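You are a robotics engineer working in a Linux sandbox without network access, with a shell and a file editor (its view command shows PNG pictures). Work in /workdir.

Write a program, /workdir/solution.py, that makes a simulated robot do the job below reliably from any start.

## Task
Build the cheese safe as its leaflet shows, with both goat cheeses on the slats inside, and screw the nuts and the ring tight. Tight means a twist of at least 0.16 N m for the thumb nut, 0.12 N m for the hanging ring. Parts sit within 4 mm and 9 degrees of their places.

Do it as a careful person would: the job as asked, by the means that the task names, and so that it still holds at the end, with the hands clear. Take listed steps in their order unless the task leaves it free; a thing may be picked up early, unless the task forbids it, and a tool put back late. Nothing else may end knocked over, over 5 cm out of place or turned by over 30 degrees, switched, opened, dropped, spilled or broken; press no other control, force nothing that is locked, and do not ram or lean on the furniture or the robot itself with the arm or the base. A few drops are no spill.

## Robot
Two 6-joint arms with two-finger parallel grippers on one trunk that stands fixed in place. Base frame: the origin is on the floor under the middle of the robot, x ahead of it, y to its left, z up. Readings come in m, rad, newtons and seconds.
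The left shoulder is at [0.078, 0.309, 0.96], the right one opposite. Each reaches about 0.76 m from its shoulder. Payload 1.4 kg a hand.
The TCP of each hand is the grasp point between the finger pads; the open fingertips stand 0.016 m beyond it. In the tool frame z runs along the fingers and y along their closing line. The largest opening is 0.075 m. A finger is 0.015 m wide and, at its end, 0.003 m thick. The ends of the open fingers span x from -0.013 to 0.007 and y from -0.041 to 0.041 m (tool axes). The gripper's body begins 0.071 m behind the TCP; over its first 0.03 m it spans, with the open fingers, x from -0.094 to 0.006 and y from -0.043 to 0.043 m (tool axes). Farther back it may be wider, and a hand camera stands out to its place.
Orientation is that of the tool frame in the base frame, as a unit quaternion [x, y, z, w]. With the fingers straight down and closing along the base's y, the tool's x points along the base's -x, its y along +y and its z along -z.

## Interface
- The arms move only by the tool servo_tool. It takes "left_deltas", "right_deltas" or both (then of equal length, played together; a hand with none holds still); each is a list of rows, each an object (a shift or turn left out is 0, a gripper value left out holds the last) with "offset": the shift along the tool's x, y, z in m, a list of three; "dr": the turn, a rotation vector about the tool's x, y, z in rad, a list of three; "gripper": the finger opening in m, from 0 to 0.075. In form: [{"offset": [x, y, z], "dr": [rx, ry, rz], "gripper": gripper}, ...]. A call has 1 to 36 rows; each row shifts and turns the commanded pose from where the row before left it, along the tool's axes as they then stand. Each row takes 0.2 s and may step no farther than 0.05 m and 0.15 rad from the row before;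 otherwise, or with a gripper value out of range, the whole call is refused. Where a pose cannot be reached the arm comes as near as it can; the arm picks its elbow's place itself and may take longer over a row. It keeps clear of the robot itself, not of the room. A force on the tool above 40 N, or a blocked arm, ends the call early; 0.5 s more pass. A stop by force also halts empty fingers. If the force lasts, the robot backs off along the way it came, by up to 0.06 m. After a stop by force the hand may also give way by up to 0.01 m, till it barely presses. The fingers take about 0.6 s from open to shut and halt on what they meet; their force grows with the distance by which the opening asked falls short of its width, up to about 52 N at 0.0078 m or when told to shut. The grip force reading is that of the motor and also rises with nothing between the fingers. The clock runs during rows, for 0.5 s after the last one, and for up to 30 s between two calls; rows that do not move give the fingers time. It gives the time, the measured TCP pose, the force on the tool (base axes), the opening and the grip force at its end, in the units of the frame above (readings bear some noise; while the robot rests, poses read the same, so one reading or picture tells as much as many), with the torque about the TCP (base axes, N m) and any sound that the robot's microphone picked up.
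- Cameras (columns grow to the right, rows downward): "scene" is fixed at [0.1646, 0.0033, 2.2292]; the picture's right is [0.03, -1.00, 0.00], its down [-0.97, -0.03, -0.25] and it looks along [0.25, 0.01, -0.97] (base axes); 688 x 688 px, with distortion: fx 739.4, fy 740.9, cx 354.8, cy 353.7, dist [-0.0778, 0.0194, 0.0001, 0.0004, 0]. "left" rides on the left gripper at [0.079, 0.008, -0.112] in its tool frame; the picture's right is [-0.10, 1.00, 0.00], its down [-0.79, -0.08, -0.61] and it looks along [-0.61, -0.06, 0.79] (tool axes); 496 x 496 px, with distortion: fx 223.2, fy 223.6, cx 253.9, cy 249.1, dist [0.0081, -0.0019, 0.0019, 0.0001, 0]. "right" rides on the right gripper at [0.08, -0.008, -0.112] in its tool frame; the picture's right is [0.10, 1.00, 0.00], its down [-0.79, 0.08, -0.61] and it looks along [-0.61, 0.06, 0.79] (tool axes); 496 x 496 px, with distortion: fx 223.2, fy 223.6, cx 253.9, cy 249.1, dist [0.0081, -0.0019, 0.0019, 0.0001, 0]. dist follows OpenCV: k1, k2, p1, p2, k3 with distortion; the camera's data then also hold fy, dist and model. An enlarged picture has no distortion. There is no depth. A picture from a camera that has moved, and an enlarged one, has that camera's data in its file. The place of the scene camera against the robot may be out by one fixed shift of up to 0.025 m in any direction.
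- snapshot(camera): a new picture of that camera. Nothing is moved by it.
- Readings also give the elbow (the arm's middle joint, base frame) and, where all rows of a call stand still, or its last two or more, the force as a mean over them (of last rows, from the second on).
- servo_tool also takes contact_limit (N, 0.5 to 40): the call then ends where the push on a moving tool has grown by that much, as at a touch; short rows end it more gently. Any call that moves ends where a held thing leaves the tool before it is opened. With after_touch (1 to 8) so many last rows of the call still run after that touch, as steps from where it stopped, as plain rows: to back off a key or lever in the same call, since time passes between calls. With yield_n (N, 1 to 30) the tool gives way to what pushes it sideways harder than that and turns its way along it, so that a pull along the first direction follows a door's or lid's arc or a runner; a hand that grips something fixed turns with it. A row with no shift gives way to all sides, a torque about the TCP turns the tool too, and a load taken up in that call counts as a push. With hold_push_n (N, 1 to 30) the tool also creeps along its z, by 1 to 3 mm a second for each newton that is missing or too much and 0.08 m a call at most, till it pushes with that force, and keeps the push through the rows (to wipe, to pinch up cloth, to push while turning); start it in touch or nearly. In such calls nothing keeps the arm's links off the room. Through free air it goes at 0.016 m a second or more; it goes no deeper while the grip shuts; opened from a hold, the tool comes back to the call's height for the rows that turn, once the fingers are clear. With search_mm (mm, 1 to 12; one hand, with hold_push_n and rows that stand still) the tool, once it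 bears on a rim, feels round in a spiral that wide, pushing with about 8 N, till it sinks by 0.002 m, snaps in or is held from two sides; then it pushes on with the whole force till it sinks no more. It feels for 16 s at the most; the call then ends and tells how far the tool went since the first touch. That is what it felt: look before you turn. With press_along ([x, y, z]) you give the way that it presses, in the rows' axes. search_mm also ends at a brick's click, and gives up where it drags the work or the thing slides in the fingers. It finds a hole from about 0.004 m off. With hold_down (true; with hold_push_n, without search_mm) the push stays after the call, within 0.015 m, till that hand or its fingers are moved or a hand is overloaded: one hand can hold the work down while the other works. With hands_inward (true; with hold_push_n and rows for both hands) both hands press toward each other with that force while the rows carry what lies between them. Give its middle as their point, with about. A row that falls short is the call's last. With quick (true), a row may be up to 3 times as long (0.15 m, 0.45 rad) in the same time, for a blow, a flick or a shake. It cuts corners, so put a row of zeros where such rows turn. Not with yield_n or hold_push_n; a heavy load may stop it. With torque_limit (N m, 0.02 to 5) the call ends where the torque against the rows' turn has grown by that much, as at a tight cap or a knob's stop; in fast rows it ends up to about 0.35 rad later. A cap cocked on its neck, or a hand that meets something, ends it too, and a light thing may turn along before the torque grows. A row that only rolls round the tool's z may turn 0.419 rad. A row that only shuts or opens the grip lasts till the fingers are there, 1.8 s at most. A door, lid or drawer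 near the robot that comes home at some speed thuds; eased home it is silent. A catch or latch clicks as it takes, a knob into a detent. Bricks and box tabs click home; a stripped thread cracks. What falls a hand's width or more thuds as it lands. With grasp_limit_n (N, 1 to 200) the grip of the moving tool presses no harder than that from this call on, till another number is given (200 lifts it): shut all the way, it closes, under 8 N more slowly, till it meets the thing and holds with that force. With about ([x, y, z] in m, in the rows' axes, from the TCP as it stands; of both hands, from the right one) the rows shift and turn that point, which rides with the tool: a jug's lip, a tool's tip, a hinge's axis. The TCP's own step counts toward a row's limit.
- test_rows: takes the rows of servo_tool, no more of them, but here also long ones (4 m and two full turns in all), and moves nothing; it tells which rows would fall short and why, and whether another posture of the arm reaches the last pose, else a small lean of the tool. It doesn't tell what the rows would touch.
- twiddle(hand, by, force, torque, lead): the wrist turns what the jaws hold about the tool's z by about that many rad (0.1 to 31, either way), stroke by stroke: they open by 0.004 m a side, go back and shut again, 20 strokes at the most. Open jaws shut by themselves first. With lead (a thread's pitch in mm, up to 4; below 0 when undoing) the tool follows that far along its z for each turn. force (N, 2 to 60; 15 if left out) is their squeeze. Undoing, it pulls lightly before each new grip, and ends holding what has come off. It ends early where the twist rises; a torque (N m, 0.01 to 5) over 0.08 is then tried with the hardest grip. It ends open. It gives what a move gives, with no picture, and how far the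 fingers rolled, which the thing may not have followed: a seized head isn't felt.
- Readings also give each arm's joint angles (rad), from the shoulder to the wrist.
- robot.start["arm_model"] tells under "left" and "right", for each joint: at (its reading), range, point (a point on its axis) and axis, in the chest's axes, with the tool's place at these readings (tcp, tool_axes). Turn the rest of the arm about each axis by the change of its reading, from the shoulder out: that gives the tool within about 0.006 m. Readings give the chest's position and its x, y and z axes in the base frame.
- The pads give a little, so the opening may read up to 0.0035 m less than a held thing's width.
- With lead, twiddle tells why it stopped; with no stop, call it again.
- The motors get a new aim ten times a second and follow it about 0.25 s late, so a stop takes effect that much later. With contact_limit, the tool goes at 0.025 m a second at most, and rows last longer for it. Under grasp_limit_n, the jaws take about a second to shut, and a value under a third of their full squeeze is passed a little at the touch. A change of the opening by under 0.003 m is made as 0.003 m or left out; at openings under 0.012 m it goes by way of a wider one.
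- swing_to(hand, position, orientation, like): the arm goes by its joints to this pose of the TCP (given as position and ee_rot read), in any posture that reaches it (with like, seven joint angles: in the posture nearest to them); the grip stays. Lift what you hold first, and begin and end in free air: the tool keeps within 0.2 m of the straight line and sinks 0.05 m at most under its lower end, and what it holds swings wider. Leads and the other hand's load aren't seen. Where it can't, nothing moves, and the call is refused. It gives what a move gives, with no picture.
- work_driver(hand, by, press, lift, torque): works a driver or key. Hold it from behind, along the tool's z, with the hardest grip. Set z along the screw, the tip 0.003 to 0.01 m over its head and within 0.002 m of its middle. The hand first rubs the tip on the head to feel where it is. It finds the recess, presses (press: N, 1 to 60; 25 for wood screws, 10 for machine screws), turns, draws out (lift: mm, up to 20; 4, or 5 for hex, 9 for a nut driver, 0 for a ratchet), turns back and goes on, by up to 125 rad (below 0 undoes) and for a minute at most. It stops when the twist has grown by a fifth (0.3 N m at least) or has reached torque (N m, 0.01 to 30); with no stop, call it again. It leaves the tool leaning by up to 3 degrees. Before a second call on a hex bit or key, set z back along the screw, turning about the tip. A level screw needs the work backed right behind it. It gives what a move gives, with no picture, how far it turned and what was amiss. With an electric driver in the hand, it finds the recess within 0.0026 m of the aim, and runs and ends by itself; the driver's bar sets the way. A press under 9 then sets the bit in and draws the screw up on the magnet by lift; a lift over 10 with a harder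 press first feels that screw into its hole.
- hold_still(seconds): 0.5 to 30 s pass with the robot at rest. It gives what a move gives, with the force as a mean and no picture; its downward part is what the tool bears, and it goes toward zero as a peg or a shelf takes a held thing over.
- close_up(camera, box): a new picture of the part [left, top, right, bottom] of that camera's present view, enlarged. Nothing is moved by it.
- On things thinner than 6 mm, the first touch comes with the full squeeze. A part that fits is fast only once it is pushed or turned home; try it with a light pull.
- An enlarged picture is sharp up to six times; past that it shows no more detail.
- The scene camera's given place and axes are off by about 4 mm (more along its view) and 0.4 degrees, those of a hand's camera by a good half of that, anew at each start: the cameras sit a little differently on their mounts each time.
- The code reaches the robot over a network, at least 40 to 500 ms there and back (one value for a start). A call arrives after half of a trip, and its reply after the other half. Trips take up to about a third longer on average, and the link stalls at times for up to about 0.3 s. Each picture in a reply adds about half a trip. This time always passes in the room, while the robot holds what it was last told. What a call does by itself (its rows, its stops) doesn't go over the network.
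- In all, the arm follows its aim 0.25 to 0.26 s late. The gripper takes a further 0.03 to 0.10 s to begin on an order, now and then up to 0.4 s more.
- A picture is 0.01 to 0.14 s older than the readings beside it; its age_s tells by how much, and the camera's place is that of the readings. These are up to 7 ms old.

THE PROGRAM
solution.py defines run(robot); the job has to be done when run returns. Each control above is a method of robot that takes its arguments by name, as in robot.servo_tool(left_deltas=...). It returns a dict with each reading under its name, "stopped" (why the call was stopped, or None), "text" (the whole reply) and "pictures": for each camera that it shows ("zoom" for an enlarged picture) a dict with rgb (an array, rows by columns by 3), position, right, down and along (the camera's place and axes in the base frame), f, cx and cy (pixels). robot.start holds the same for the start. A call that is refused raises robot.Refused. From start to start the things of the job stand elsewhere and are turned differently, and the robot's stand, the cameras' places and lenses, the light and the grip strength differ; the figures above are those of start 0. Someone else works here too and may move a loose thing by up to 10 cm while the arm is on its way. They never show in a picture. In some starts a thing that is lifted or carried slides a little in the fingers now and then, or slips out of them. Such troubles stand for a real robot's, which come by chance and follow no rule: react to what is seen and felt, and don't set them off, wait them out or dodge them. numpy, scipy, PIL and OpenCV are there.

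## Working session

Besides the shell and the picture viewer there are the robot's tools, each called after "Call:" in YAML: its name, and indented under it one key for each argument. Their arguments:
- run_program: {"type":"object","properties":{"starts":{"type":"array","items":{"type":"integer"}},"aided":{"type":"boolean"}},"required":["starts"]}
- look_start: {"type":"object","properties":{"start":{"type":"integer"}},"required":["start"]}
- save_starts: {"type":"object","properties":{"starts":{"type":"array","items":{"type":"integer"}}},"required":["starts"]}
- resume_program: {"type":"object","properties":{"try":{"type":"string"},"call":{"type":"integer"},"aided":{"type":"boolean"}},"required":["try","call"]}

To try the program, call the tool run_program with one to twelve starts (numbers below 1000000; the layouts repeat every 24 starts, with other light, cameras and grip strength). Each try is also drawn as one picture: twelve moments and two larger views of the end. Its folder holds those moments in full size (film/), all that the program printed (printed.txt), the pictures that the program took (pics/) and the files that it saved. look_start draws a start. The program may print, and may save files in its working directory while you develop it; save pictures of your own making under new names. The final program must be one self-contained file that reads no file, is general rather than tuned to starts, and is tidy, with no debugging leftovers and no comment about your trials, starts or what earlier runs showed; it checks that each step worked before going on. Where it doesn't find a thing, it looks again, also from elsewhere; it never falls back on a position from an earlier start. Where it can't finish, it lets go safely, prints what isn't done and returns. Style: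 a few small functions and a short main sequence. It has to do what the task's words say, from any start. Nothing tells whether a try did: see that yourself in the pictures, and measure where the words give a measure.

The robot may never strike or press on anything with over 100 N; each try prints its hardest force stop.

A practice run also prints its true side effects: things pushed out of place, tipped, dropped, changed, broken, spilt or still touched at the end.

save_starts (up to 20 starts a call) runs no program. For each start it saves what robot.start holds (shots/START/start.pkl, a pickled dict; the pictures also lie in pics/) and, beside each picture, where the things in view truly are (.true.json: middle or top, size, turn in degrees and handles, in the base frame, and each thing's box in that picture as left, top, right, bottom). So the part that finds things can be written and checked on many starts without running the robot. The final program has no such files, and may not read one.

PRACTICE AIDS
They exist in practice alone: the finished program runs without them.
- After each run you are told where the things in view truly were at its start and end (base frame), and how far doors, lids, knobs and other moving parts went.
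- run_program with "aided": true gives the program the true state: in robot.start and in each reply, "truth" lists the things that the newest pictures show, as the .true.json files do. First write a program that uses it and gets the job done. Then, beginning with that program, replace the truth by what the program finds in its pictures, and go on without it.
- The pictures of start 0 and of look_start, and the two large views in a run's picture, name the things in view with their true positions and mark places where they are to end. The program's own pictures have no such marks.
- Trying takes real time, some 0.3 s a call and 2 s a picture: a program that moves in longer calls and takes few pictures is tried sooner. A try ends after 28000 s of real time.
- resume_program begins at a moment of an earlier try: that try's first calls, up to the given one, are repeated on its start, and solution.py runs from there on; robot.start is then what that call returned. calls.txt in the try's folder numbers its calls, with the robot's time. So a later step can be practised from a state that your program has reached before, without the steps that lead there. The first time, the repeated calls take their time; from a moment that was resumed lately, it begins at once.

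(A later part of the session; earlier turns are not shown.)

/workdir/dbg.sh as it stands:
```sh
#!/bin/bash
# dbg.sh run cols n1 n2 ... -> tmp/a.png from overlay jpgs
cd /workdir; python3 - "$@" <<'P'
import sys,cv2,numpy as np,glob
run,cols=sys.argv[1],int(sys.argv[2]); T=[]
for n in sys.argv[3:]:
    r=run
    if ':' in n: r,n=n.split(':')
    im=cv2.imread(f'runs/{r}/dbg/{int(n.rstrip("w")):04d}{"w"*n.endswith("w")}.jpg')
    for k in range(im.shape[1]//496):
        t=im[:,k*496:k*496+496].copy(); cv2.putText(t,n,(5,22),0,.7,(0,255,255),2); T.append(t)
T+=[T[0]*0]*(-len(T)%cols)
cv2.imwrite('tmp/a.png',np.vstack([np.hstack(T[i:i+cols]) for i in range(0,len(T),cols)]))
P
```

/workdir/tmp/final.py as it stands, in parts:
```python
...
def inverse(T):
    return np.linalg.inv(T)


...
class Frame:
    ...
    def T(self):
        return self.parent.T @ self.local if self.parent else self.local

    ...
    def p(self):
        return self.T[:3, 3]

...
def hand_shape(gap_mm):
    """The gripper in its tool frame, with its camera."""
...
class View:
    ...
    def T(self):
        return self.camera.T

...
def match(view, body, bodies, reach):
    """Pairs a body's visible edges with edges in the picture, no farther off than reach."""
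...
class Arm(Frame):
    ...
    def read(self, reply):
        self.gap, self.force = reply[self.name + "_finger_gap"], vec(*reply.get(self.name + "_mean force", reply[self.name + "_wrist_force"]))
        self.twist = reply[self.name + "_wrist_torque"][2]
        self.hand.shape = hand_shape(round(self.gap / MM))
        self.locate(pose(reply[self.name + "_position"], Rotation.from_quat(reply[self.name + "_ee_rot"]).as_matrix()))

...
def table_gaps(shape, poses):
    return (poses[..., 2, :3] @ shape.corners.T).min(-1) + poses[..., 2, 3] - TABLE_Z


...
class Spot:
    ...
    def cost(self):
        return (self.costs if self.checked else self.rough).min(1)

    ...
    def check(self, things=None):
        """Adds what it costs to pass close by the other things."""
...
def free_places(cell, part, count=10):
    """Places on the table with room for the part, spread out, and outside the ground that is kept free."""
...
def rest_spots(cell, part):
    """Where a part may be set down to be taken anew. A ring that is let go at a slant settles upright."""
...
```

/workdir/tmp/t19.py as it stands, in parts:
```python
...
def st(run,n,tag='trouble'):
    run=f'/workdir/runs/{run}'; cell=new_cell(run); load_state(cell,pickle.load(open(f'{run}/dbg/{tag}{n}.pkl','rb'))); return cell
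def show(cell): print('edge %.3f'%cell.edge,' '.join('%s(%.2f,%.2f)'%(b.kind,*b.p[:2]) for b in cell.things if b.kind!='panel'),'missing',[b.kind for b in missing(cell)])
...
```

View /workdir/tmp/a.png

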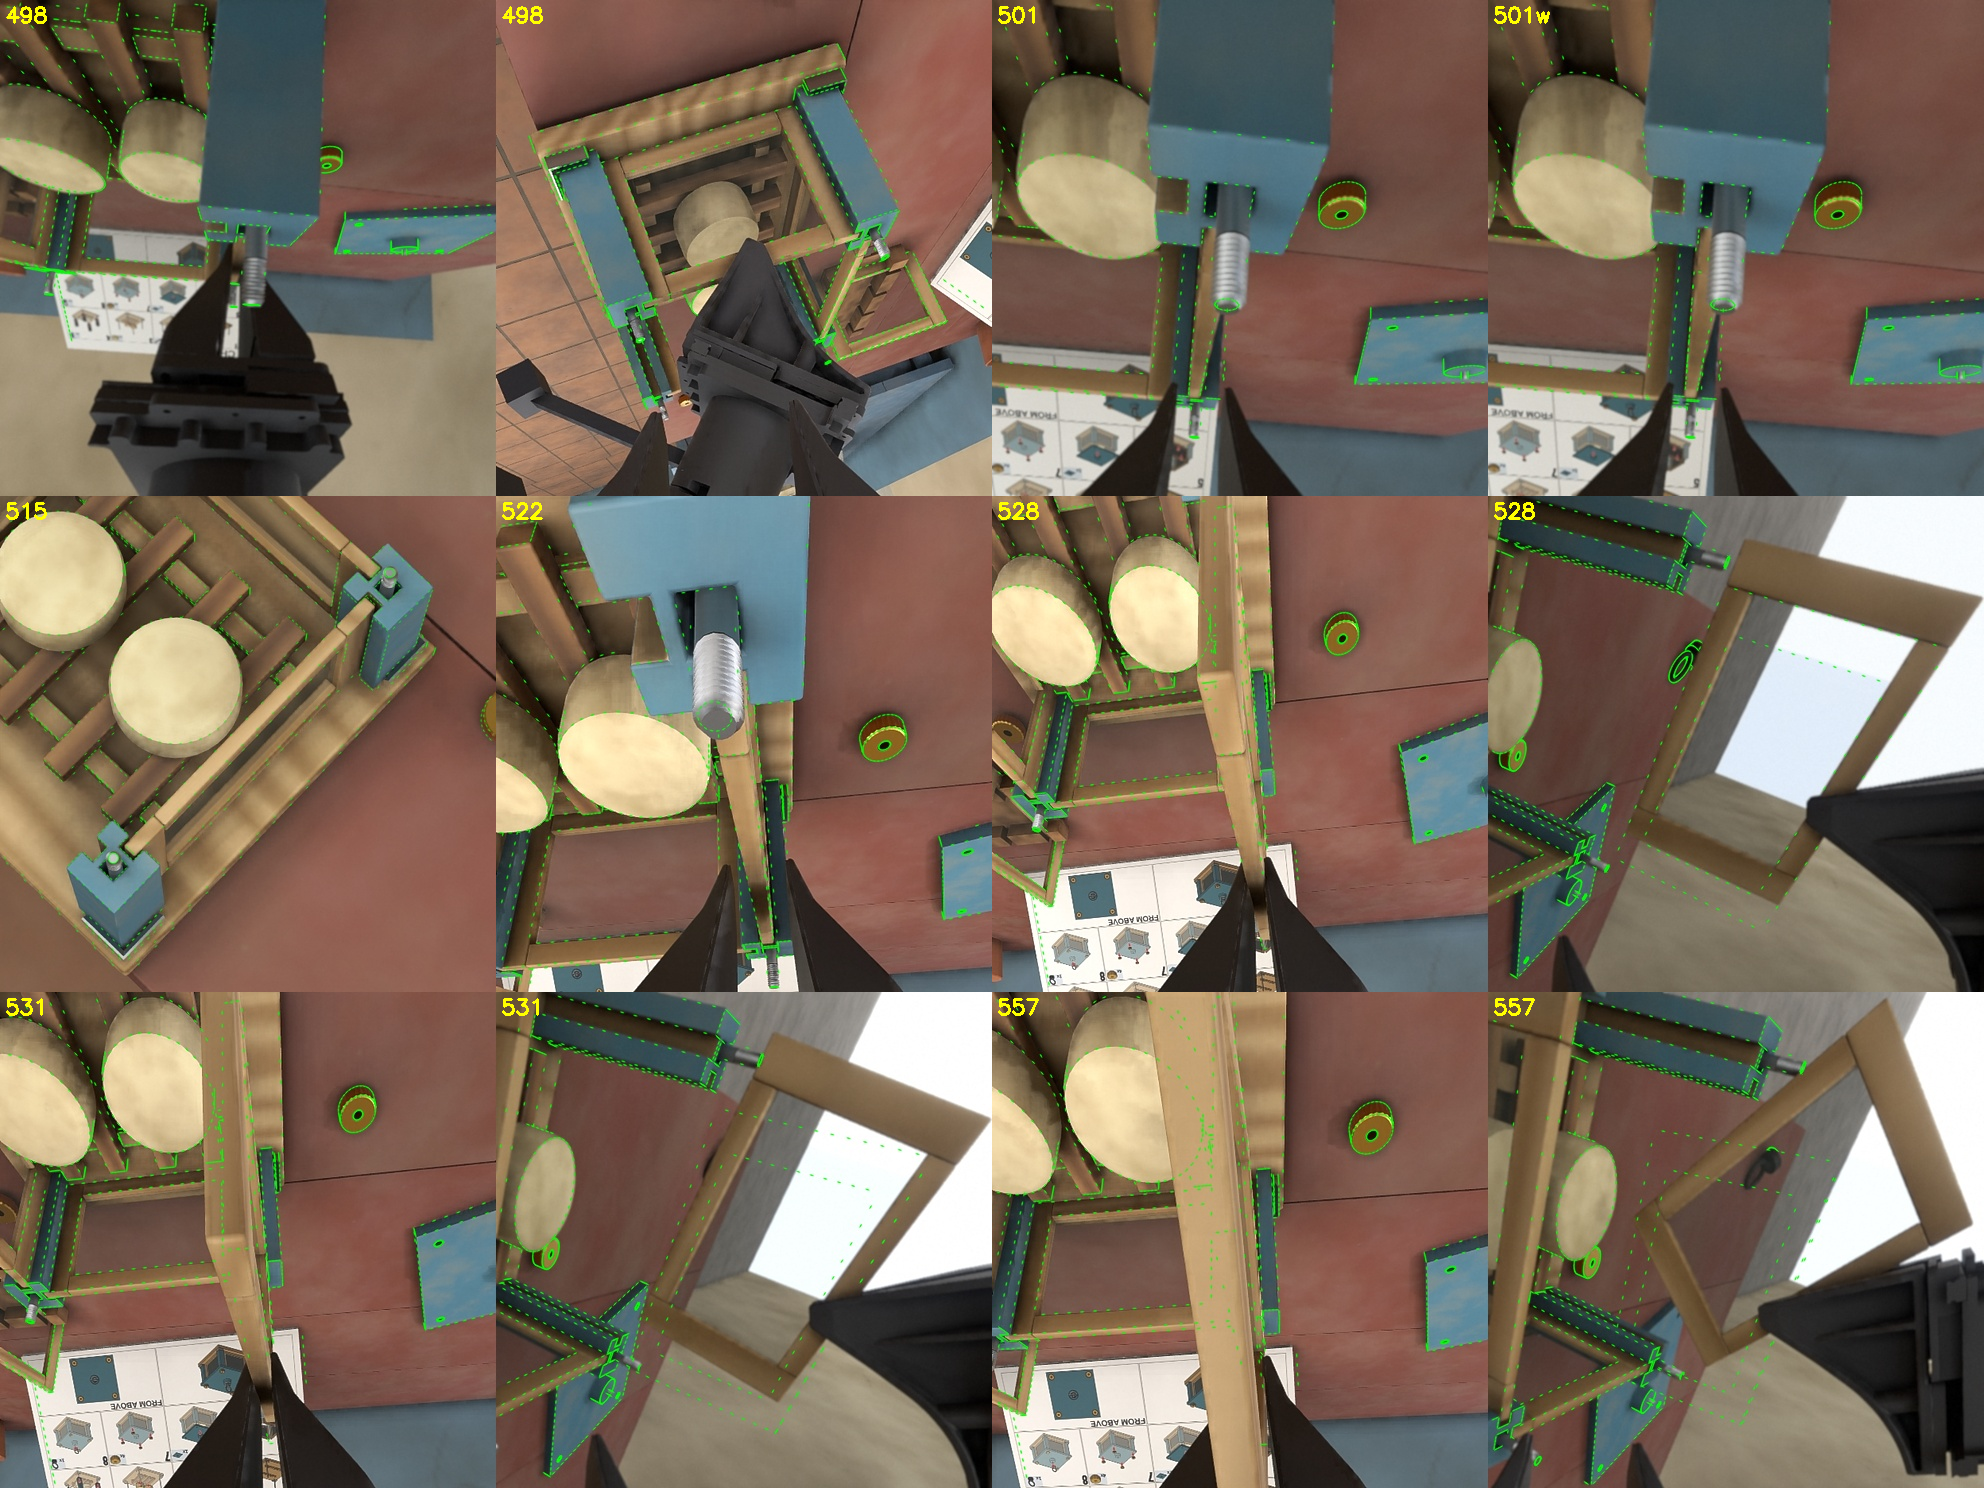

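```bash
cd /workdir; python3 - <<'P'
import glob,re,collections,numpy as np
D=collections.defaultdict(list)
for f in glob.glob('runs/02[1-4]_*/log.txt'):
    if 'start48' in f: continue
    last={}
    for l in open(f):
        m=re.match(r'(\d+) t\d+ r\d+ look ([lr]\+[lrs]) (\w+) (\S+) base (\S+)',l)
        if m: last.setdefault((m[1],m[2],m[3]),[]).append((float(m[4]),float(m[5])))
    for (n,c,k),v in last.items(): D[k,'s' in c].append(max(v))
for k,v in sorted(D.items()):
    v=np.array(v); print(k,len(v),np.percentile(v[:,0],[0,2,10,50,90]).round(2),np.percentile(v[:,1],[0,2,10,50,90]).round(2))
P
grep -v " look s \| confirm \| find \| sent " runs/024_start57/log.txt | cut -c1-170 | sed -n 1,140p
```

```text
('cheese', True) 45 [1.25 1.27 1.32 1.41 1.56] [1.33 1.35 1.39 1.53 1.58]
('nut', False) 75 [1.45 1.46 1.62 1.72 1.86] [-1.   -1.   -1.    1.34  1.58]
('panel', False) 102 [1.32 1.42 1.46 1.57 1.67] [-1.   -1.    1.18  1.33  1.45]
('post', False) 224 [1.37 1.51 1.58 1.71 1.77] [-1.    0.06  1.36  1.46  1.54]
('ring', False) 20 [1.57 1.57 1.58 1.72 1.77] [-1.   -1.   -1.   -1.    1.36]
('roof', False) 29 [1.46 1.48 1.55 1.67 1.72] [-1.   -1.   -1.    1.33  1.39]
('slat', False) 95 [1.34 1.37 1.42 1.52 1.6 ] [1.31 1.34 1.39 1.46 1.53]
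24 t37 r50 look l roof 1.71 base 1.55 rack 1.69 post 1.57 cheese -1.00 cheese 1.80 slat 1.78 slat 1.82
26 t41 r52 look l roof 1.86 slat 1.70 slat 1.79 slat 1.40 slat 1.70
28 t44 r54 look l roof 1.85 base 1.49 rack 1.55 post -1.00 post 1.54 post 1.71 cheese 1.53 cheese 1.77
31 t57 r59 look r roof 1.71 base 1.60 rack 1.47 post 1.73 cheese 1.87 nut -1.00
33 t61 r61 look r base 1.39 rack 1.59 post 1.74 post 1.72 post 1.73 cheese 1.68 nut -1.00 ring 1.65
35 t65 r64 look r roof 1.74 base 1.40 post 1.63 cheese 1.68 slat 1.55 slat 1.60 slat 1.74 slat 1.62
36 t72 r65 step first_survey ['slat']
36 t72 r65 step surveyed []
36 t72 r66 leg nut right False 1.6 pitch 0 0
38 t80 r69 look r nut 1.75
38 t80 r69 line up [ 1.8  0.2 -1.6  0.  -0.  -0.3]
40 t82 r70 look r nut 1.45
40 t82 r71 look r nut 1.45
40 t82 r71 line up [ 1.   1.1  0.6 -0.   0.  -0.3]
45 t89 r76 look r+s nut 1.71
45 t89 r77 look r+s nut 1.68
49 t95 r79 look r nut 1.67
49 t95 r80 look r nut 1.70
49 t95 r80 step bring_base ['slat']
51 t103 r83 look l base 1.46
51 t103 r83 line up [ 4.3 -1.6  4.2  0.5 -0.  -1.4]
53 t106 r85 look l base 1.44
53 t106 r85 line up [ 1.2  0.6  1.3  0.1 -0.  -0.4]
55 t108 r87 look l base 1.46
55 t108 r87 line up [ 1.5  0.6  1.8  0.1  0.  -0.4]
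57 t110 r88 look l base 1.47
57 t110 r88 line up [ 0.5  0.8  0.7  0.  -0.2 -0.2]
59 t117 r91 look r base 1.43
59 t117 r91 line up [-0.1 -2.3  0.8 -0.3  0.3 -2. ]
61 t119 r92 look r base 1.40
61 t119 r92 line up [-0.5 -1.5  0.8 -0.   0.1 -0.3]
63 t121 r94 look r base 1.37
63 t121 r94 line up [-0.6 -1.   0.3 -0.   0.2 -0.2]
68 t127 r100 look l+r+s base 1.44
68 t127 r100 dragged [ 5.1 -0.7  0.4  0.1 -0.3 -0.4]
72 t130 r106 look l+r+s base 1.46
72 t130 r106 dragged [ 0.7 -0.4  0.  -0.   0.  -0.2]
75 t137 r108 step bring_base ['slat']
75 t137 r108 step bring_base ['slat']
75 t137 r111 trouble Failed('no way to get at a nut')
95 t158 r131 shifted nut
102 t158 r145 trouble Failed('no way to get at a nut')
123 t158 r171 trouble Failed('no way to get at a nut')
144 t158 r192 leg cheese left False 0.9 pitch 0 0
146 t199 r195 look l cheese 1.64
146 t199 r195 line up [ 2.4 -0.6  0.8  0.2  0.2  0.2]
148 t201 r196 look l cheese 1.53
148 t201 r196 line up [ 2.1 -0.5  0.5  0.2  0.2  0.3]
150 t203 r197 look l cheese 1.60
150 t203 r197 line up [ 0.6 -0.7  0.3  0.2  0.1  0.1]
155 t212 r203 look l+s cheese 1.69
155 t212 r204 look l+s cheese 1.70
159 t218 r206 look l cheese 1.69
159 t218 r207 look l cheese 1.69
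159 t218 r207 step bring_base ['slat']
159 t218 r207 leg post left False 0.1 pitch 23 22
161 t223 r209 look l post 1.80
161 t223 r209 line up [-1.9 -0.1 -2.9  0.5 -0.4 -0.6]
163 t225 r210 look l post 1.71
163 t225 r210 line up [-0.3 -0.2  0.7  0.3 -0.2 -0.1]
168 t231 r215 look l+s post 1.72
168 t231 r216 look l+s post 1.72
172 t237 r219 look l post 1.75
172 t237 r219 look l post 1.75
172 t237 r219 step bring_base ['slat']
172 t237 r222 leg nut right False 1.6 pitch 0 0
175 t252 r227 look r nut 0.05
175 t252 r228 look r nut 0.05
176 t252 r229 look r nut 0.05
176 t252 r229 look r nut 0.05
176 t252 r229 trouble Failed('the nut is not where it should be')
187 t264 r240 shifted cheese
194 t264 r246 gone nut [384.   34.7 740.3]
202 t264 r255 leg nut left False 1.6 pitch 0 0
204 t280 r259 look l nut 1.63
204 t280 r259 line up [ 0.  -3.7 -2.5  0.1 -0.1  2.3]
206 t282 r260 look l nut 1.56
206 t282 r260 line up [ 1.3 -2.1  0.2  0.2  0.3 -0.4]
208 t284 r261 look l nut 1.59
208 t284 r261 line up [ 1.1  0.3  0.1  0.1  0.4 -1.6]
213 t292 r267 look l+s nut 1.73
213 t292 r268 look l+s nut 1.74
217 t298 r270 look l nut 1.59
217 t298 r271 look l nut 1.62
217 t298 r271 step bring_base ['slat']
219 t303 r273 look l base 1.32
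219 t303 r274 look l base 1.34
219 t303 r274 line up [-4.3 -0.6 -0.3  0.4 -0.5 -0.6]
221 t306 r276 look l base 1.33
221 t306 r276 line up [-3.2  0.2 -0.5  0.1 -0.3 -0.3]
223 t308 r278 look l base 1.36
223 t308 r278 line up [-2.6  0.4  0.   0.1 -0.4 -0.2]
225 t310 r281 look l base 1.37
225 t310 r281 line up [-0.8  1.9  0.3 -0.3 -0.1 -0. ]
227 t312 r284 look l base 1.36
227 t312 r284 line up [-0.4  1.6  0.3 -0.3 -0.  -0.1]
230 t320 r286 look r base 1.40
230 t320 r286 line up [-2.4 -2.   1.5  0.1 -0.2 -0.4]
232 t323 r288 look r base 1.38
232 t323 r288 line up [-0.4  0.9  1.5 -0.  -0.1 -0.2]
234 t325 r289 look r base 1.38
234 t325 r289 line up [-1.5 -0.2  0.8 -0.  -0.1 -0.3]
240 t331 r294 look l+r+s base 1.45
240 t331 r294 dragged [-0.9 -2.7  0.2  0.1  0.1 -1.6]
243 t338 r296 step bring_base ['slat']
243 t338 r296 step bring_base ['slat']
243 t338 r298 leg slat right True 24.9 pitch 52 52
246 t349 r301 look r slat 1.52
246 t349 r301 line up [-1.1  1.5 -3.5 -0.3  0.3  0.1]
248 t351 r302 look r slat 1.37
248 t351 r303 look r slat 1.38
248 t351 r303 line up [ 1.7  1.5 -1.2 -0.2  0.4 -0.1]
250 t353 r304 look r slat 1.41
250 t353 r304 line up [ 1.   0.7 -1.9 -0.3  0.  -0.1]
256 t364 r311 look r+s slat 1.45 nut 1.54
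256 t364 r311 look r+s slat 1.52 nut 1.55
256 t364 r311 shifted slat
256 t364 r311 look r+s slat 1.52 nut 1.55
256 t364 r311 line up [ 4.4  0.  -1.1  0.1 -0.3 -0. ]
259 t367 r314 look r+s slat 1.51 nut 1.56
259 t367 r314 line up [ 1.5 -1.8  1.4 -0.  -0.2 -0.1]
283 t379 r340 shifted nut
283 t379 r340 step fetch_awkward ['slat']
Traceback (most recent call last):
  File "solution.py", line 2291, in persist
    done = step(cell, *details)
  File "solution.py", line 2215, in fetch_awkward
    fetch(cell, parts)
    ~~~~~^^^^^^^^^^^^^
  File "solution.py", line 2208, in fetch
    rake(cell, part)
    ~~~~^^^^^^^^^^^^
  File "solution.py", line 2178, in rake
    leg = spots and first_leg(cell, slats, spots)
                    ~~~~~~~~~^^^^^^^^^^^^^^^^^^^^
  File "solution.py", line 1333, in first_leg
    chain, cost = cheapest_chain(sources, [], ends) if direct else (None, np.inf)
                  ~~~~~~~~~~~~~~^^^^^^^^^^^^^^^^^^^
  File "solution.py", line 1314, in cheapest_chain
    arrive, leave = (np.array([spot.cost.ravel() for spot in some]) for some in (spots, [spot.after for spot in spots]))
```

View /workdir/runs/024_start57/film.png

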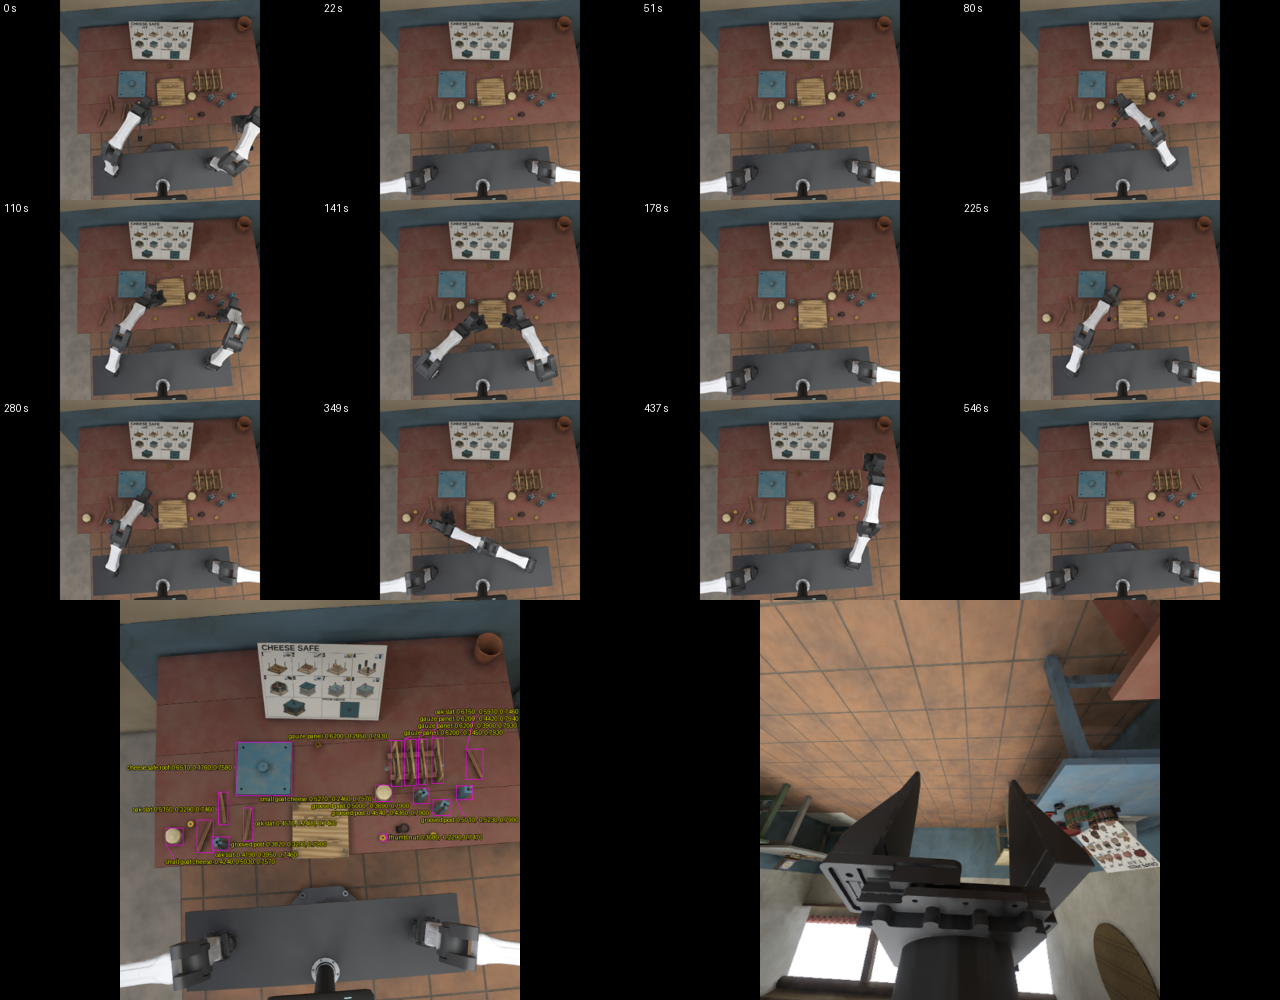

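```bash
cd /workdir; awk '$1>=250 || /Error/' runs/024_start57/log.txt | grep -v " look s \| confirm \| find \|^ \|Traceback"  | cut -c1-170 | head -70; cat tmp/t19.py; cat rv.py; cat tmp/mock.py
```

```text
250 t353 r304 look r slat 1.41
250 t353 r304 line up [ 1.   0.7 -1.9 -0.3  0.  -0.1]
251 t355 r304 sent r3 F[-2 -4  1] g27.4 
252 t356 r305 sent r2 F[-1 -2  1] g11.0 
253 t358 r305 sent r5 F[ 2  5 -1] g11.0 
254 t364 r309 sent r24 F[0 0 1] g11.0 
256 t364 r311 look r+s slat 1.45 nut 1.54
256 t364 r311 look r+s slat 1.52 nut 1.55
256 t364 r311 shifted slat
256 t364 r311 look r+s slat 1.52 nut 1.55
256 t364 r311 line up [ 4.4  0.  -1.1  0.1 -0.3 -0. ]
257 t367 r312 sent r3 F[-2 -1  1] g11.0 
259 t367 r314 look r+s slat 1.51 nut 1.56
259 t367 r314 line up [ 1.5 -1.8  1.4 -0.  -0.2 -0.1]
260 t369 r314 sent r4 F[-7 -1  2] g11.0 
261 t374 r317 sent r20 F[ 5  1 -2] g11.0 
262 t375 r318 sent r4 F[ 5  1 -2] g11.0 
263 t379 r319 sent r13 F[-5  1  0] g11.0 
283 t379 r340 shifted nut
283 t379 r340 step fetch_awkward ['slat']
ValueError: setting an array element with a sequence. The requested array has an inhomogeneous shape after 1 dimensions. The detected shape was (33,) + inhomogeneous part
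283 t379 r343 trouble ValueError('setting an array element with a sequence. The requested array has an inhomogeneous shape after 1 dimensions. The detected shape was (33,
284 t392 r345 sent r5 F[-3  1 -1] g11.0 
286 t392 r347 look r+s slat 1.55
286 t392 r347 look r+s slat 1.78
286 t392 r347 look r+s slat 1.82
286 t392 r347 look r+s slat 1.09
286 t392 r348 look r+s slat 1.69
286 t392 r348 look r+s slat 1.25
286 t392 r348 look r+s slat 1.19
286 t392 r348 look r+s slat 0.79
286 t392 r349 look r+s slat 1.79
286 t392 r349 look r+s slat 0.65
286 t392 r349 relocated slat [np.float64(1.55), np.float64(1.78), np.float64(1.82), np.float64(1.09), np.float64(1.69), np.float64(1.25), np.float64(1.19), np.float64(0.7
287 t396 r350 sent r3 F[ 1  0 -1] g11.0 
307 t396 r370 trouble Failed('no way to get at a slat')
308 t407 r371 sent r5 F[3 0 0] g11.0 
310 t407 r373 look r+s slat 1.76
310 t407 r373 look r+s slat 1.78
310 t407 r373 look r+s slat 1.80
310 t407 r373 look r+s slat 0.98
310 t407 r374 look r+s slat 0.88
310 t407 r374 look r+s slat 1.28
310 t407 r374 look r+s slat 1.47
310 t407 r374 look r+s slat 0.74
310 t407 r374 look r+s slat 1.78
310 t407 r375 look r+s slat 0.65
310 t407 r375 relocated slat [np.float64(1.76), np.float64(1.78), np.float64(1.8), np.float64(0.98), np.float64(0.88), np.float64(1.28), np.float64(1.47), np.float64(0.74
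311 t410 r376 sent r3 F[-1  0 -1] g11.0 
331 t410 r394 trouble Failed('no way to get at a slat')
332 t420 r395 sent r5 F[ 6 -1  1] g11.0 
334 t420 r397 look r+s slat 1.76
334 t420 r397 look r+s slat 1.76
334 t420 r397 look r+s slat 1.72
334 t420 r397 look r+s slat 1.06
334 t420 r397 look r+s slat 1.81
334 t420 r398 look r+s slat 1.75
334 t420 r398 look r+s slat 1.54
334 t420 r398 look r+s slat 0.66
334 t420 r398 look r+s slat 0.88
334 t420 r398 look r+s slat 0.66
334 t420 r398 relocated slat [np.float64(1.76), np.float64(1.76), np.float64(1.72), np.float64(1.06), np.float64(1.81), np.float64(1.75), np.float64(1.54), np.float64(0.6
335 t424 r399 sent r3 F[ 2 -1  1] g11.0 
355 t424 r418 leg cheese right False 1 pitch 0 0
355 t424 r418 trouble Failed('no free way for the right arm')
356 t434 r419 sent r5 F[-1  1 -1] g11.0 
358 t434 r420 look r+s slat 1.78
358 t434 r420 look r+s slat 1.79
358 t434 r421 look r+s slat 1.75
358 t434 r421 look r+s slat 1.11
exec(open('/workdir/rv.py').read())
def st(run,n,tag='trouble'):
    run=f'/workdir/runs/{run}'; cell=new_cell(run); load_state(cell,pickle.load(open(f'{run}/dbg/{tag}{n}.pkl','rb'))); return cell
def show(cell): print('edge %.3f'%cell.edge,' '.join('%s(%.2f,%.2f)'%(b.kind,*b.p[:2]) for b in cell.things if b.kind!='panel'),'missing',[b.kind for b in missing(cell)])
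if __name__=='__main__':
  cell=st('022_start31',161); show(cell); goal=work_place(cell,cell.base.p[1])
  for arm in cell.arms:
        rod = max(CORNERS, key=lambda corner: cell.base.T[:3, :3] @ corner @ (-1, arm.side, 0)) * 78.1 * MM + 0.112 * EZ
        tools = np.array([heading_pose(carry(cell.base.T, rod), -arm.side * heading * DEG, pitch * DEG) @ pose(-6 * MM * EZ) for heading in range(25, 80, 8) for pitch in range(0, 60, 6)])
        holds = inverse(cell.base.T) @ tools
        ways = arm.posture(np.array([shifted(tools, HOVER * EZ), tools, goal @ holds]))
        ok=leeway(ways).min(0)>.0225; print(arm.name,ok.sum())
        for b in cell.things+[cell.chest]:
            if b is cell.base: continue
            c=np.minimum(*[clearance(arm,p,[b],hand_shape(25)) for p in ways[1:]])
            if (c[ok]<.001).any(): print('  ',b.kind,b.p[:2].round(2).tolist(),(c[ok]<.001).sum())
  cell=st('022_start47',93); show(cell); print(cell.base.p*1e3,[(b.kind,(b.p[:2]*1e3).tolist()) for b in in_the_way(cell,work_place(cell,cell.base.p[1]))])
# offline access to a run: exec(open('/workdir/rv.py').read()); cell,views,subjects=reopen(run,n)
exec(open('/workdir/dev.py').read()); _t=trace; exec(open('/workdir/devhead.py').read()); trace=_t
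def new_cell(run): return Cell(SimpleNamespace(start=pickle.load(open(run+'/start.pkl' if os.path.exists(run+'/start.pkl') else f'/workdir/shots/{int(run.split("start")[1])%24}/start.pkl','rb')),Refused=Failed))
def picfile(run,n):
    run=run if run.startswith('/') else f'/workdir/runs/{run}'
    calls=[int(l.split()[0]) for l in open(f'{run}/calls.txt') if 'close_up' in l]
    pics=sorted(glob.glob(f'{run}/pics/*_zoom.png'),key=lambda f:int(os.path.basename(f).split('_')[0]))
    return dict(zip(calls[::-1],pics[::-1]))[n]
def reopen(run,n):
    run=glob.glob(f'/workdir/runs/{run}')[0]; cell=new_cell(run)
    if os.path.exists(f'{run}/dbg/pre{n}.pkl'):
        st,names,subs=pickle.load(open(f'{run}/dbg/pre{n}.pkl','rb')); load_state(cell,st)
        cams={c.name:c for c in [cell.scene]+[a.camera for a in cell.arms]}
        views=[View(loadpic(picfile(run,n-len(names)+1+k)),cams[c]) for k,c in enumerate(names)]
        return cell,views,[cell.belief.frames[k] for k in subs]
    load_state(cell,pickle.load(open(f'{run}/dbg/step{n}.pkl','rb'))); return cell,None,None
exec(open('/workdir/dev.py').read())
def mock(n):
    cell=Cell(SimpleNamespace(start=pickle.load(open(f'/workdir/shots/{n}/start.pkl','rb')),Refused=Failed))
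    L=pickle.load(open(f'/workdir/tmp/lay{n}.pkl','rb')); off=L[-1][1]*MM*(1,1,0); cell.floor.local=flat(L[-2][1]-off[0],0)
    for k,T in L[:-2]:
        b=next(b for b in cell.stock if b.kind==k and b not in cell.things); b.local=shifted(T,-off); cell.things.append(b)
    cell.unpack_rack(); cell.floor.local=flat(cell.base.p[0]-.25,0); cell.edge=cell.base.p[0]-.25; cell.ends=(cell.base.p[1]-.7,cell.base.p[1]+.7)
    for a in cell.arms: a.read_q=a.park; a.terms=a.error_terms(a.park); a.nudge(0)
    return cell
```

```bash
cd /workdir; export OMP_NUM_THREADS=1 OPENBLAS_NUM_THREADS=1; cat > tmp/t20.py <<'P'
__name__='x'; exec(open('/workdir/tmp/t19.py').read())
for n,tag in ((75,'step'),(243,'step'),(283,'trouble')):
    cell=st('024_start57',n,tag); show(cell)
arm=cell.arms[1]; print(arm.held.kind, arm.held.local[:3,3]*1e3, inverse(arm.held.local)[:3]*[1,1,1,1e3])
print([p[:2].round(2).tolist() for p in free_places(cell,arm.held)])
for s in rest_spots(cell,arm.held):
    r=s.rough.min(); 
    if r<np.inf or s.costs.min()<np.inf: print(s.T[:2,3].round(2).tolist(), r, s.costs.min(), s.check().cost.min(), table_gaps(hand_shape(40),s.tools).max())
print(table_gaps(hand_shape(40),s.tools).max()*1e3)
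P
python3 tmp/t20.py; awk '$1>=355' runs/024_start57/log.txt | grep -v " look \| confirm \| find \|^ \|Traceback\|relocated"  | cut -c1-170 | head -40
```

```text
edge 0.312 roof(0.64,0.19) base(0.41,-0.09) rack(0.63,-0.35) leaflet(0.92,-0.03) post(0.51,-0.51) post(0.46,-0.43) post(0.51,-0.36) post(0.49,0.05) cheese(0.53,-0.23) cheese(0.48,0.13) slat(0.41,0.41) slat(0.50,0.34) slat(0.44,0.21) slat(0.44,0.25) nut(0.77,-0.09) nut(0.37,-0.40) nut(0.38,0.03) nut(0.37,-0.22) ring(0.40,-0.27) missing []
edge 0.312 roof(0.64,0.20) base(0.41,-0.00) rack(0.63,-0.35) leaflet(0.92,-0.03) post(0.51,-0.51) post(0.46,-0.42) post(0.51,-0.36) post(0.37,0.34) cheese(0.53,-0.23) cheese(0.41,0.52) slat(0.41,0.41) slat(0.50,0.34) slat(0.44,0.21) slat(0.44,0.25) nut(0.77,-0.09) nut(0.37,-0.40) nut(0.37,-0.22) ring(0.40,-0.27) nut(0.45,0.46) missing []
edge 0.312 roof(0.64,0.20) base(0.41,-0.00) rack(0.63,-0.35) leaflet(0.92,-0.03) post(0.51,-0.51) post(0.46,-0.42) post(0.51,-0.36) post(0.37,0.34) cheese(0.53,-0.23) cheese(0.41,0.52) slat(0.41,0.41) slat(0.50,0.34) slat(0.73,-0.42) slat(0.44,0.25) nut(0.72,-0.00) nut(0.37,-0.40) nut(0.37,-0.22) ring(0.40,-0.27) nut(0.45,0.46) missing []
slat [-1.6 -0.6 31.4] [[ -0.6   0.    0.8 -26. ]
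 [  0.    1.    0.    0.5]
 [ -0.8   0.   -0.6  17.7]]
[[0.61, 0.48], [0.61, -0.54]]
[0.61, -0.54] inf 0.19796472540990181 inf 0.00025685670451824905
[0.61, -0.54] inf 0.19843428239567473 inf 0.00025685670451824905
[0.61, -0.54] inf 0.1980609470382208 inf 0.00025685670451824905
[0.61, -0.54] inf 0.19818792118928674 inf 0.00025685670451824905
0.25685670451824905
ValueError: setting an array element with a sequence. The requested array has an inhomogeneous shape after 1 dimensions. The detected shape was (33,) + inhomogeneous part
355 t424 r418 leg cheese right False 1 pitch 0 0
355 t424 r418 trouble Failed('no free way for the right arm')
356 t434 r419 sent r5 F[-1  1 -1] g11.0 
359 t437 r423 sent r3 F[3 0 0] g11.0 
379 t437 r443 leg cheese right False 1.2 pitch 22 22
379 t437 r443 trouble Failed('no free way for the right arm')
380 t447 r444 sent r5 F[ 0  0 -2] g11.0 
383 t450 r448 sent r3 F[0 0 0] g11.0 
403 t450 r468 leg cheese right False 1.4 pitch 0 0
403 t450 r468 trouble Failed('no free way for the right arm')
404 t460 r469 sent r5 F[ 5 -1  2] g11.0 
407 t464 r473 sent r3 F[1 0 0] g11.0 
427 t464 r492 leg cheese right False 1.5 pitch 45 45
428 t475 r493 sent r16 F[0 0 1] g71.4  heard: thud, thud
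429 t475 r494 shifted cheese
429 t475 r494 line up [ 4.3 -2.9 -1.5 -0.2 -0.1 -0.9]
430 t478 r495 sent r5 F[-1  0  1] g71.4 
431 t478 r496 line up [-28.   -1.1  17.    3.  125.5  -0.3]
431 t478 r496 trouble Failed('the right arm does not reach that far')
432 t480 r496 sent r5 F[ 0  0 -2] g71.4 
434 t480 r501 trouble Failed('the slat is not seen in the hand')
435 t486 r502 sent r5 F[ 0  0 -1] g71.4 
437 t486 r508 trouble Failed('the slat is not seen in the hand')
438 t492 r509 sent r5 F[-1  0 -2] g71.4 
440 t492 r515 trouble Failed('the slat is not seen in the hand')
441 t499 r516 sent r5 F[ 0  0 -2] g71.4 
443 t499 r521 trouble Failed('the slat is not seen in the hand')
443 t499 r521 step laid out [408.9  -1.8 740.3]
444 t504 r522 sent r5 F[ 0  0 -1] g71.4 
446 t504 r527 trouble Failed('the slat is not seen in the hand')
<run_path>.Failed: the slat is not seen in the hand
During handling of the above exception, another exception occurred:
RuntimeError: dev abort
446 t504 r527 end CRASH RuntimeError('dev abort')
447 t510 r528 sent r5 F[ 1  0 -1] g71.4 
450 t523 r536 sent r108 F[ 4 -1  0] g71.4 
451 t531 r537 sent r108 F[0 0 0] g71.4 
452 t538 r539 sent r108 F[0 0 2] g71.4 
453 t539 r539 sent r1 F[1 0 1] g74.9 
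```

```bash
cd /workdir; grep -B4 -H "slipped out" runs/*/log.txt | grep -v "look\|^--" | cut -c1-190 | sed 's/runs.//; s/.log.txt//' | tail -90; grep -h "heard" runs/02*/log.txt | sed 's/.*heard/heard/' | sort | uniq -c
```

```text
013_start13-362 t680 r538 sent r2 F[-4 -1  1] g25.2 
013_start13-363 t681 r539 sent r3 F[-4  0 -1] g25.2 
013_start13-364 t688 r543 sent l28 F[-1  1 -2] g37.1 
013_start13-365 t693 r546 sent r22 F[0 0 1] g0.0 stopped in row 22 (right hand): the held thing left the tool; the commanded pose is now the measured one
013_start13:365 t693 r546 trouble Failed('the post has slipped out')
013_start13-  File "solution.py", line 1341, in travel
013_start13-    self.move(arm, way, 0.8 if arm.held else 1.0, gap)
013_start13-    ~~~~~~~~~^^^^^^^^^^^^^^^^^^^^^^^^^^^^^^^^^^^^^^^^^
013_start13-  File "solution.py", line 1324, in move
013_start13:    raise Failed(f"the {arm.held.kind} has slipped out")
013_start13:<run_path>.Failed: the post has slipped out
021_start26-217 t468 r287 sent l2 F[0 0 1] g54.8 
021_start26-218 t470 r288 sent l5 F[ 1  1 -1] g47.5 stopped in row 5 (left hand): the held thing left the tool; the commanded pose is now the measured one
021_start26-218 t470 r288 trouble Failed('the left arm was stopped: stopped in row 5 (left hand): the held thing left the tool; the commanded pose is now the measured one')
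021_start26-219 t472 r288 sent l5 F[ 0  0 -1] g17.3 
021_start26:219 t472 r288 trouble Failed('the cheese has slipped out')
021_start27-105 t212 r162 sent r2 F[0 1 0] g54.9 
021_start27-106 t214 r163 sent r5 F[ 0  0 -1] g35.6 stopped in row 5 (right hand): the held thing left the tool; the commanded pose is now the measured one
021_start27-106 t214 r163 trouble Failed('the right arm was stopped: stopped in row 5 (right hand): the held thing left the tool; the commanded pose is now the measured one')
021_start27-107 t216 r164 sent r5 F[ 1  1 -1] g0.0 
021_start27:107 t216 r164 trouble Failed('the cheese has slipped out')
021_start30-43 t90 r72 sent r2 F[0 0 0] g54.7 
021_start30-44 t93 r73 sent r5 F[0 0 0] g33.6 stopped in row 5 (right hand): the held thing left the tool; the commanded pose is now the measured one
021_start30-44 t93 r73 trouble Failed('the right arm was stopped: stopped in row 5 (right hand): the held thing left the tool; the commanded pose is now the measured one')
021_start30-45 t95 r74 sent r5 F[-1  0 -1] g1.6 
021_start30:45 t95 r74 trouble Failed('the cheese has slipped out')
021_start30-695 t1113 r875 sent r3 F[-1  1  2] g39.0 
021_start30-696 t1114 r875 sent r2 F[0 0 0] g22.4 
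021_start30-697 t1116 r876 sent r6 F[ 0  0 -2] g22.4 
021_start30-698 t1119 r877 sent r20 F[0 0 0] g0.0 stopped in row 6 (right hand): the held thing left the tool; the commanded pose is now the measured one
021_start30:698 t1119 r877 trouble Failed('the nut has slipped out')
021_start30-1024 t1830 r1469 line up [ 0.2 -3.1  0.   0.1 -0.1 -0. ]
021_start30-1025 t1832 r1469 sent r3 F[-3  1  1] g38.7 
021_start30-1026 t1833 r1470 sent r2 F[-1  0  1] g22.4 
021_start30-1027 t1834 r1471 sent r5 F[ 1  0 -2] g0.0 stopped in row 5 (right hand): the held thing left the tool; the commanded pose is now the measured one
021_start30:1027 t1834 r1471 trouble Failed('the nut has slipped out')
      6 heard: thud
      3 heard: thud, thud
```

```bash
cd /workdir; awk '$1>=295 && $1<=352' runs/024_start55/log.txt | grep -v " look s " | cut -c1-150; cat tw.sh; ./tw.sh 024_start55 | tail -12
```

```text
295 t534 r384 sent r4 F[ 0 -1  1] g41.1 
296 t534 r385 look r post 1.77
296 t534 r385 line up [ 0.3 -0.6 -0.2 -0.1 -0.1  0. ]
297 t535 r385 sent r2 F[1 0 1] g25.1 
298 t536 r386 sent r5 F[-1  0 -2] g25.1 
299 t544 r389 sent l37 F[0 1 1] g66.2 
300 t545 r389 sent l37 F[0 2 1] g66.2 
301 t550 r392 sent r24 F[4 3 1] g25.1 
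302 t557 r395 sent l31 F[ 2 -1  0] g66.2 
304 t557 r396 look r+l post 1.75 base 1.23
304 t557 r397 look r+l post 1.74 base 1.23
304 t557 r398 look r+l post 1.76 base 1.46
304 t557 r398 shifted base
304 t557 r398 line up [-1.8  0.7  1.5 -0.1  0.3  0.3]
305 t561 r399 sent r3 F[2 2 1] g25.1 
307 t561 r401 look r+l post 1.74 base 1.46
307 t561 r401 line up [-1.8  0.4  0.1 -0.1  0.1  0.3]
308 t563 r402 sent r3 F[3 2 1] g25.1 
310 t563 r403 look r+l post 1.72 base 1.51
310 t563 r403 line up [-2.  -0.2  0.5 -0.1  0.1  0.3]
311 t565 r404 sent r3 F[-3 -1 -1] g25.1 
313 t565 r405 look r+l post 1.75 base 1.48
313 t565 r405 line up [-0.4 -0.3 -0.6 -0.1 -0.1  0.3]
314 t570 r407 sent r16 F[-2  0  8] g25.1 
316 t570 r409 look r+l post 1.75 base 1.50
316 t570 r409 lowered post 0.113 [0.9 0.8 6.6 0.  0.4 0.1] [-1.6 -0.3  7.9]
317 t572 r410 sent r3 F[-4 -3 -2] g25.1 
319 t572 r411 look r+l post 1.73 base 1.51
319 t572 r411 line up [-0.9 -0.8  1.4 -0.2  0.  -0. ]
320 t576 r413 sent r16 F[-1 -1  9] g25.1 
322 t576 r415 look r+l post 1.75 base 1.52
322 t576 r415 lowered post 0.113 [1.5 1.4 6.5 0.  0.5 0.1] [-1.4 -0.5  9.2]
323 t578 r416 sent r3 F[-4 -3 -2] g25.1 
325 t578 r418 look r+l post 1.73 base 1.52
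325 t578 r418 line up [-1.1 -0.2  2.4 -0.1  0.  -0.2]
326 t583 r420 sent r16 F[ 0  1 10] g25.1 
328 t583 r422 look r+l post 1.75 base 1.54
328 t583 r422 lowered post 0.113 [ 1.   0.2  6.5 -0.2  0.3 -0.1] [ 0.   0.7 10.1]
329 t585 r423 sent r3 F[0 1 0] g25.1 
331 t585 r424 look r+l post 1.72 base 1.48
331 t585 r424 line up [-1.3 -0.5  4.2 -0.1  0.2  0. ]
332 t587 r425 sent r3 F[-4 -3 -2] g25.1 
334 t587 r427 look r+l post 1.71 base 1.51
334 t587 r427 line up [-0.9 -0.1  1.6  0.   0.2  0.1]
335 t592 r429 sent r16 F[0 1 9] g25.1 
337 t592 r431 look r+l post 1.75 base 1.51
337 t592 r431 lowered post 0.113 [ 1.2  0.5  6.6 -0.   0.5  0.2] [-0.2  0.5  8.6]
338 t594 r432 sent r3 F[-4 -2 -2] g25.1 
340 t594 r434 look r+l post 1.73 base 1.55
340 t594 r434 line up [-2.3  0.1  1.6  0.   0.4  0.3]
341 t596 r434 sent r3 F[-4 -2 -2] g25.1 
343 t596 r436 look r+l post 1.72 base 1.54
343 t596 r436 line up [-1.6  0.6  0.1  0.1  0.3  0.3]
344 t597 r436 sent r3 F[2 1 1] g25.1 
346 t597 r438 look r+l post 1.71 base 1.52
346 t597 r438 line up [-1.9  0.5  1.1  0.   0.4  0.3]
347 t599 r439 sent r3 F[0 1 0] g25.1 
348 t603 r441 sent r16 F[-1  0  9] g25.1 
350 t603 r443 look r+l post 1.76 base 1.51
350 t603 r443 lowered post 0.113 [ 1.  -0.3  6.5 -0.4  0.2  0.3] [-0.7 -0.2  9.4]
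350 t603 r443 trouble Failed('the post does not go in')
351 t605 r444 sent r4 F[-3 -2 -3] g25.1 
#!/bin/bash
grep -E "seen|stroke|start|leg|lowered|trouble|Error|step|crack" runs/$1/log.txt | sed -E "s/'centre': //g; s/'foot_top_z'.*\]\}\]//; s/'//g; s/seen.*base \[[^]]*\]/seen/; s/ t[0-9]+ r[0-9]+//" | awk '/ seen /{$1="";$2="";printf "%s",$0;next}{printf "\n%s",$0}' | cut -c1-200
1152 stroke ring 10 181 twist 0.09 height 4.97 turns 1.98 
1159 stroke ring 10 181 twist 0.03 height 4.49 turns 2.49 
1165 stroke ring 10 181 twist 0.06 height 3.96 turns 2.99 
1172 stroke ring 10 182 twist 0 height 3.41 turns 3.5 
1178 stroke ring 10 182 twist 0.03 height 2.9 turns 4 
1185 stroke ring 10 181 twist 0.03 height 2.36 turns 4.5 
1193 stroke ring 200 181 twist 0.06 height 1.78 turns 5.01 
1200 stroke ring 200 182 twist 0.01 height 1.34 turns 5.51 
1208 stroke ring 200 180 twist 0.12 height 0.795 turns 6.01 
1215 stroke ring 200 11.5 twist 0.02 height 0.703 turns 6.04 stopped in row 4 (right hand):
1219 stroke ring 200 0.577 twist -0.06 height 0.653 turns 6.05 stopped in row 3 (right hand):
1221 step build []
```

```bash
cd /workdir; awk '$1>=351 && $1<=400' runs/024_start55/log.txt | grep -v " look s " | cut -c1-150 | grep -v "look r+s"; ./dbg.sh 024_start55 4 313 316 328 350
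```

```text
351 t605 r444 sent r4 F[-3 -2 -3] g25.1 
353 t605 r450 relocated post [np.float64(1.63), np.float64(1.63), np.float64(1.43), np.float64(0.99), np.float64(1.31), np.float64(0.9), np.float64(1.
354 t617 r454 sent l31 F[-1  1 -1] g66.2 
355 t620 r456 sent r12 F[-4  1 -2] g25.1 
366 t620 r468 shifted panel
369 t620 r473 held leg post right 2.2 True
370 t629 r475 sent r14 F[2 1 0] g25.1 
371 t634 r477 sent l25 F[-1  0  1] g66.2 
373 t634 r479 look r+l post 1.71 base 1.47
373 t634 r480 look r+l post 1.71 base 1.47
373 t634 r480 line up [ 0.1 -0.1  0.3  0.2 -0.2 -0.2]
374 t637 r481 sent r3 F[ 0  0 -1] g25.1 
376 t637 r482 look r+l post 1.66 base 1.48
376 t637 r482 line up [-1.1 -0.5 -1.2  0.   0.1 -0.1]
377 t642 r484 sent r16 F[-3 -2  8] g25.1 
379 t642 r486 look r+l post 1.67 base 1.49
379 t642 r486 lowered post 0.113 [ 1.6  0.7  6.6 -0.2  0.7  0.3] [-3.3 -1.6  7.8]
380 t644 r487 sent r3 F[-4 -2 -2] g25.1 
382 t644 r488 look r+l post 1.66 base 1.49
382 t644 r488 line up [-1.2 -0.6  2.1 -0.2  0.1  0.1]
383 t648 r490 sent r16 F[-5 -3  7] g25.1 
385 t648 r493 look r+l post 1.68 base 1.50
385 t648 r493 lowered post 0.113 [1.3 0.7 6.4 0.2 0.5 0.1] [-5.  -2.7  7. ]
386 t650 r493 sent r3 F[-3 -1 -1] g25.1 
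388 t650 r495 look r+l post 1.65 base 1.49
388 t650 r495 line up [-2.   0.2  3.8 -0.2  0.6  0.3]
389 t652 r496 sent r3 F[-1  0 -1] g25.1 
391 t652 r497 look r+l post 1.63 base 1.52
391 t652 r497 line up [-1.4  0.5  3.2  0.1  0.5  0.3]
392 t654 r498 sent r3 F[ 1  1 -1] g25.1 
394 t654 r499 look r+l post 1.64 base 1.51
394 t654 r499 line up [-0.4  0.8  1.8  0.2  0.1  0.4]
395 t658 r501 sent r16 F[3 2 1] g25.1 
397 t658 r503 look r+l post 1.67 base 1.48
397 t658 r503 lowered post 0.113 [ 0.2  0.7  0.3 -0.1 -0.   0.1] [3.  1.6 0.9]
398 t662 r505 sent r12 F[-1 -1  1] g25.1 
400 t662 r506 look r+l post 1.73 base 1.41
400 t662 r506 lowered post 0.014 [ 0.5 -0.1  1.2 -0.1  0.1  0.2] [-1.1 -0.7  1.1]
```

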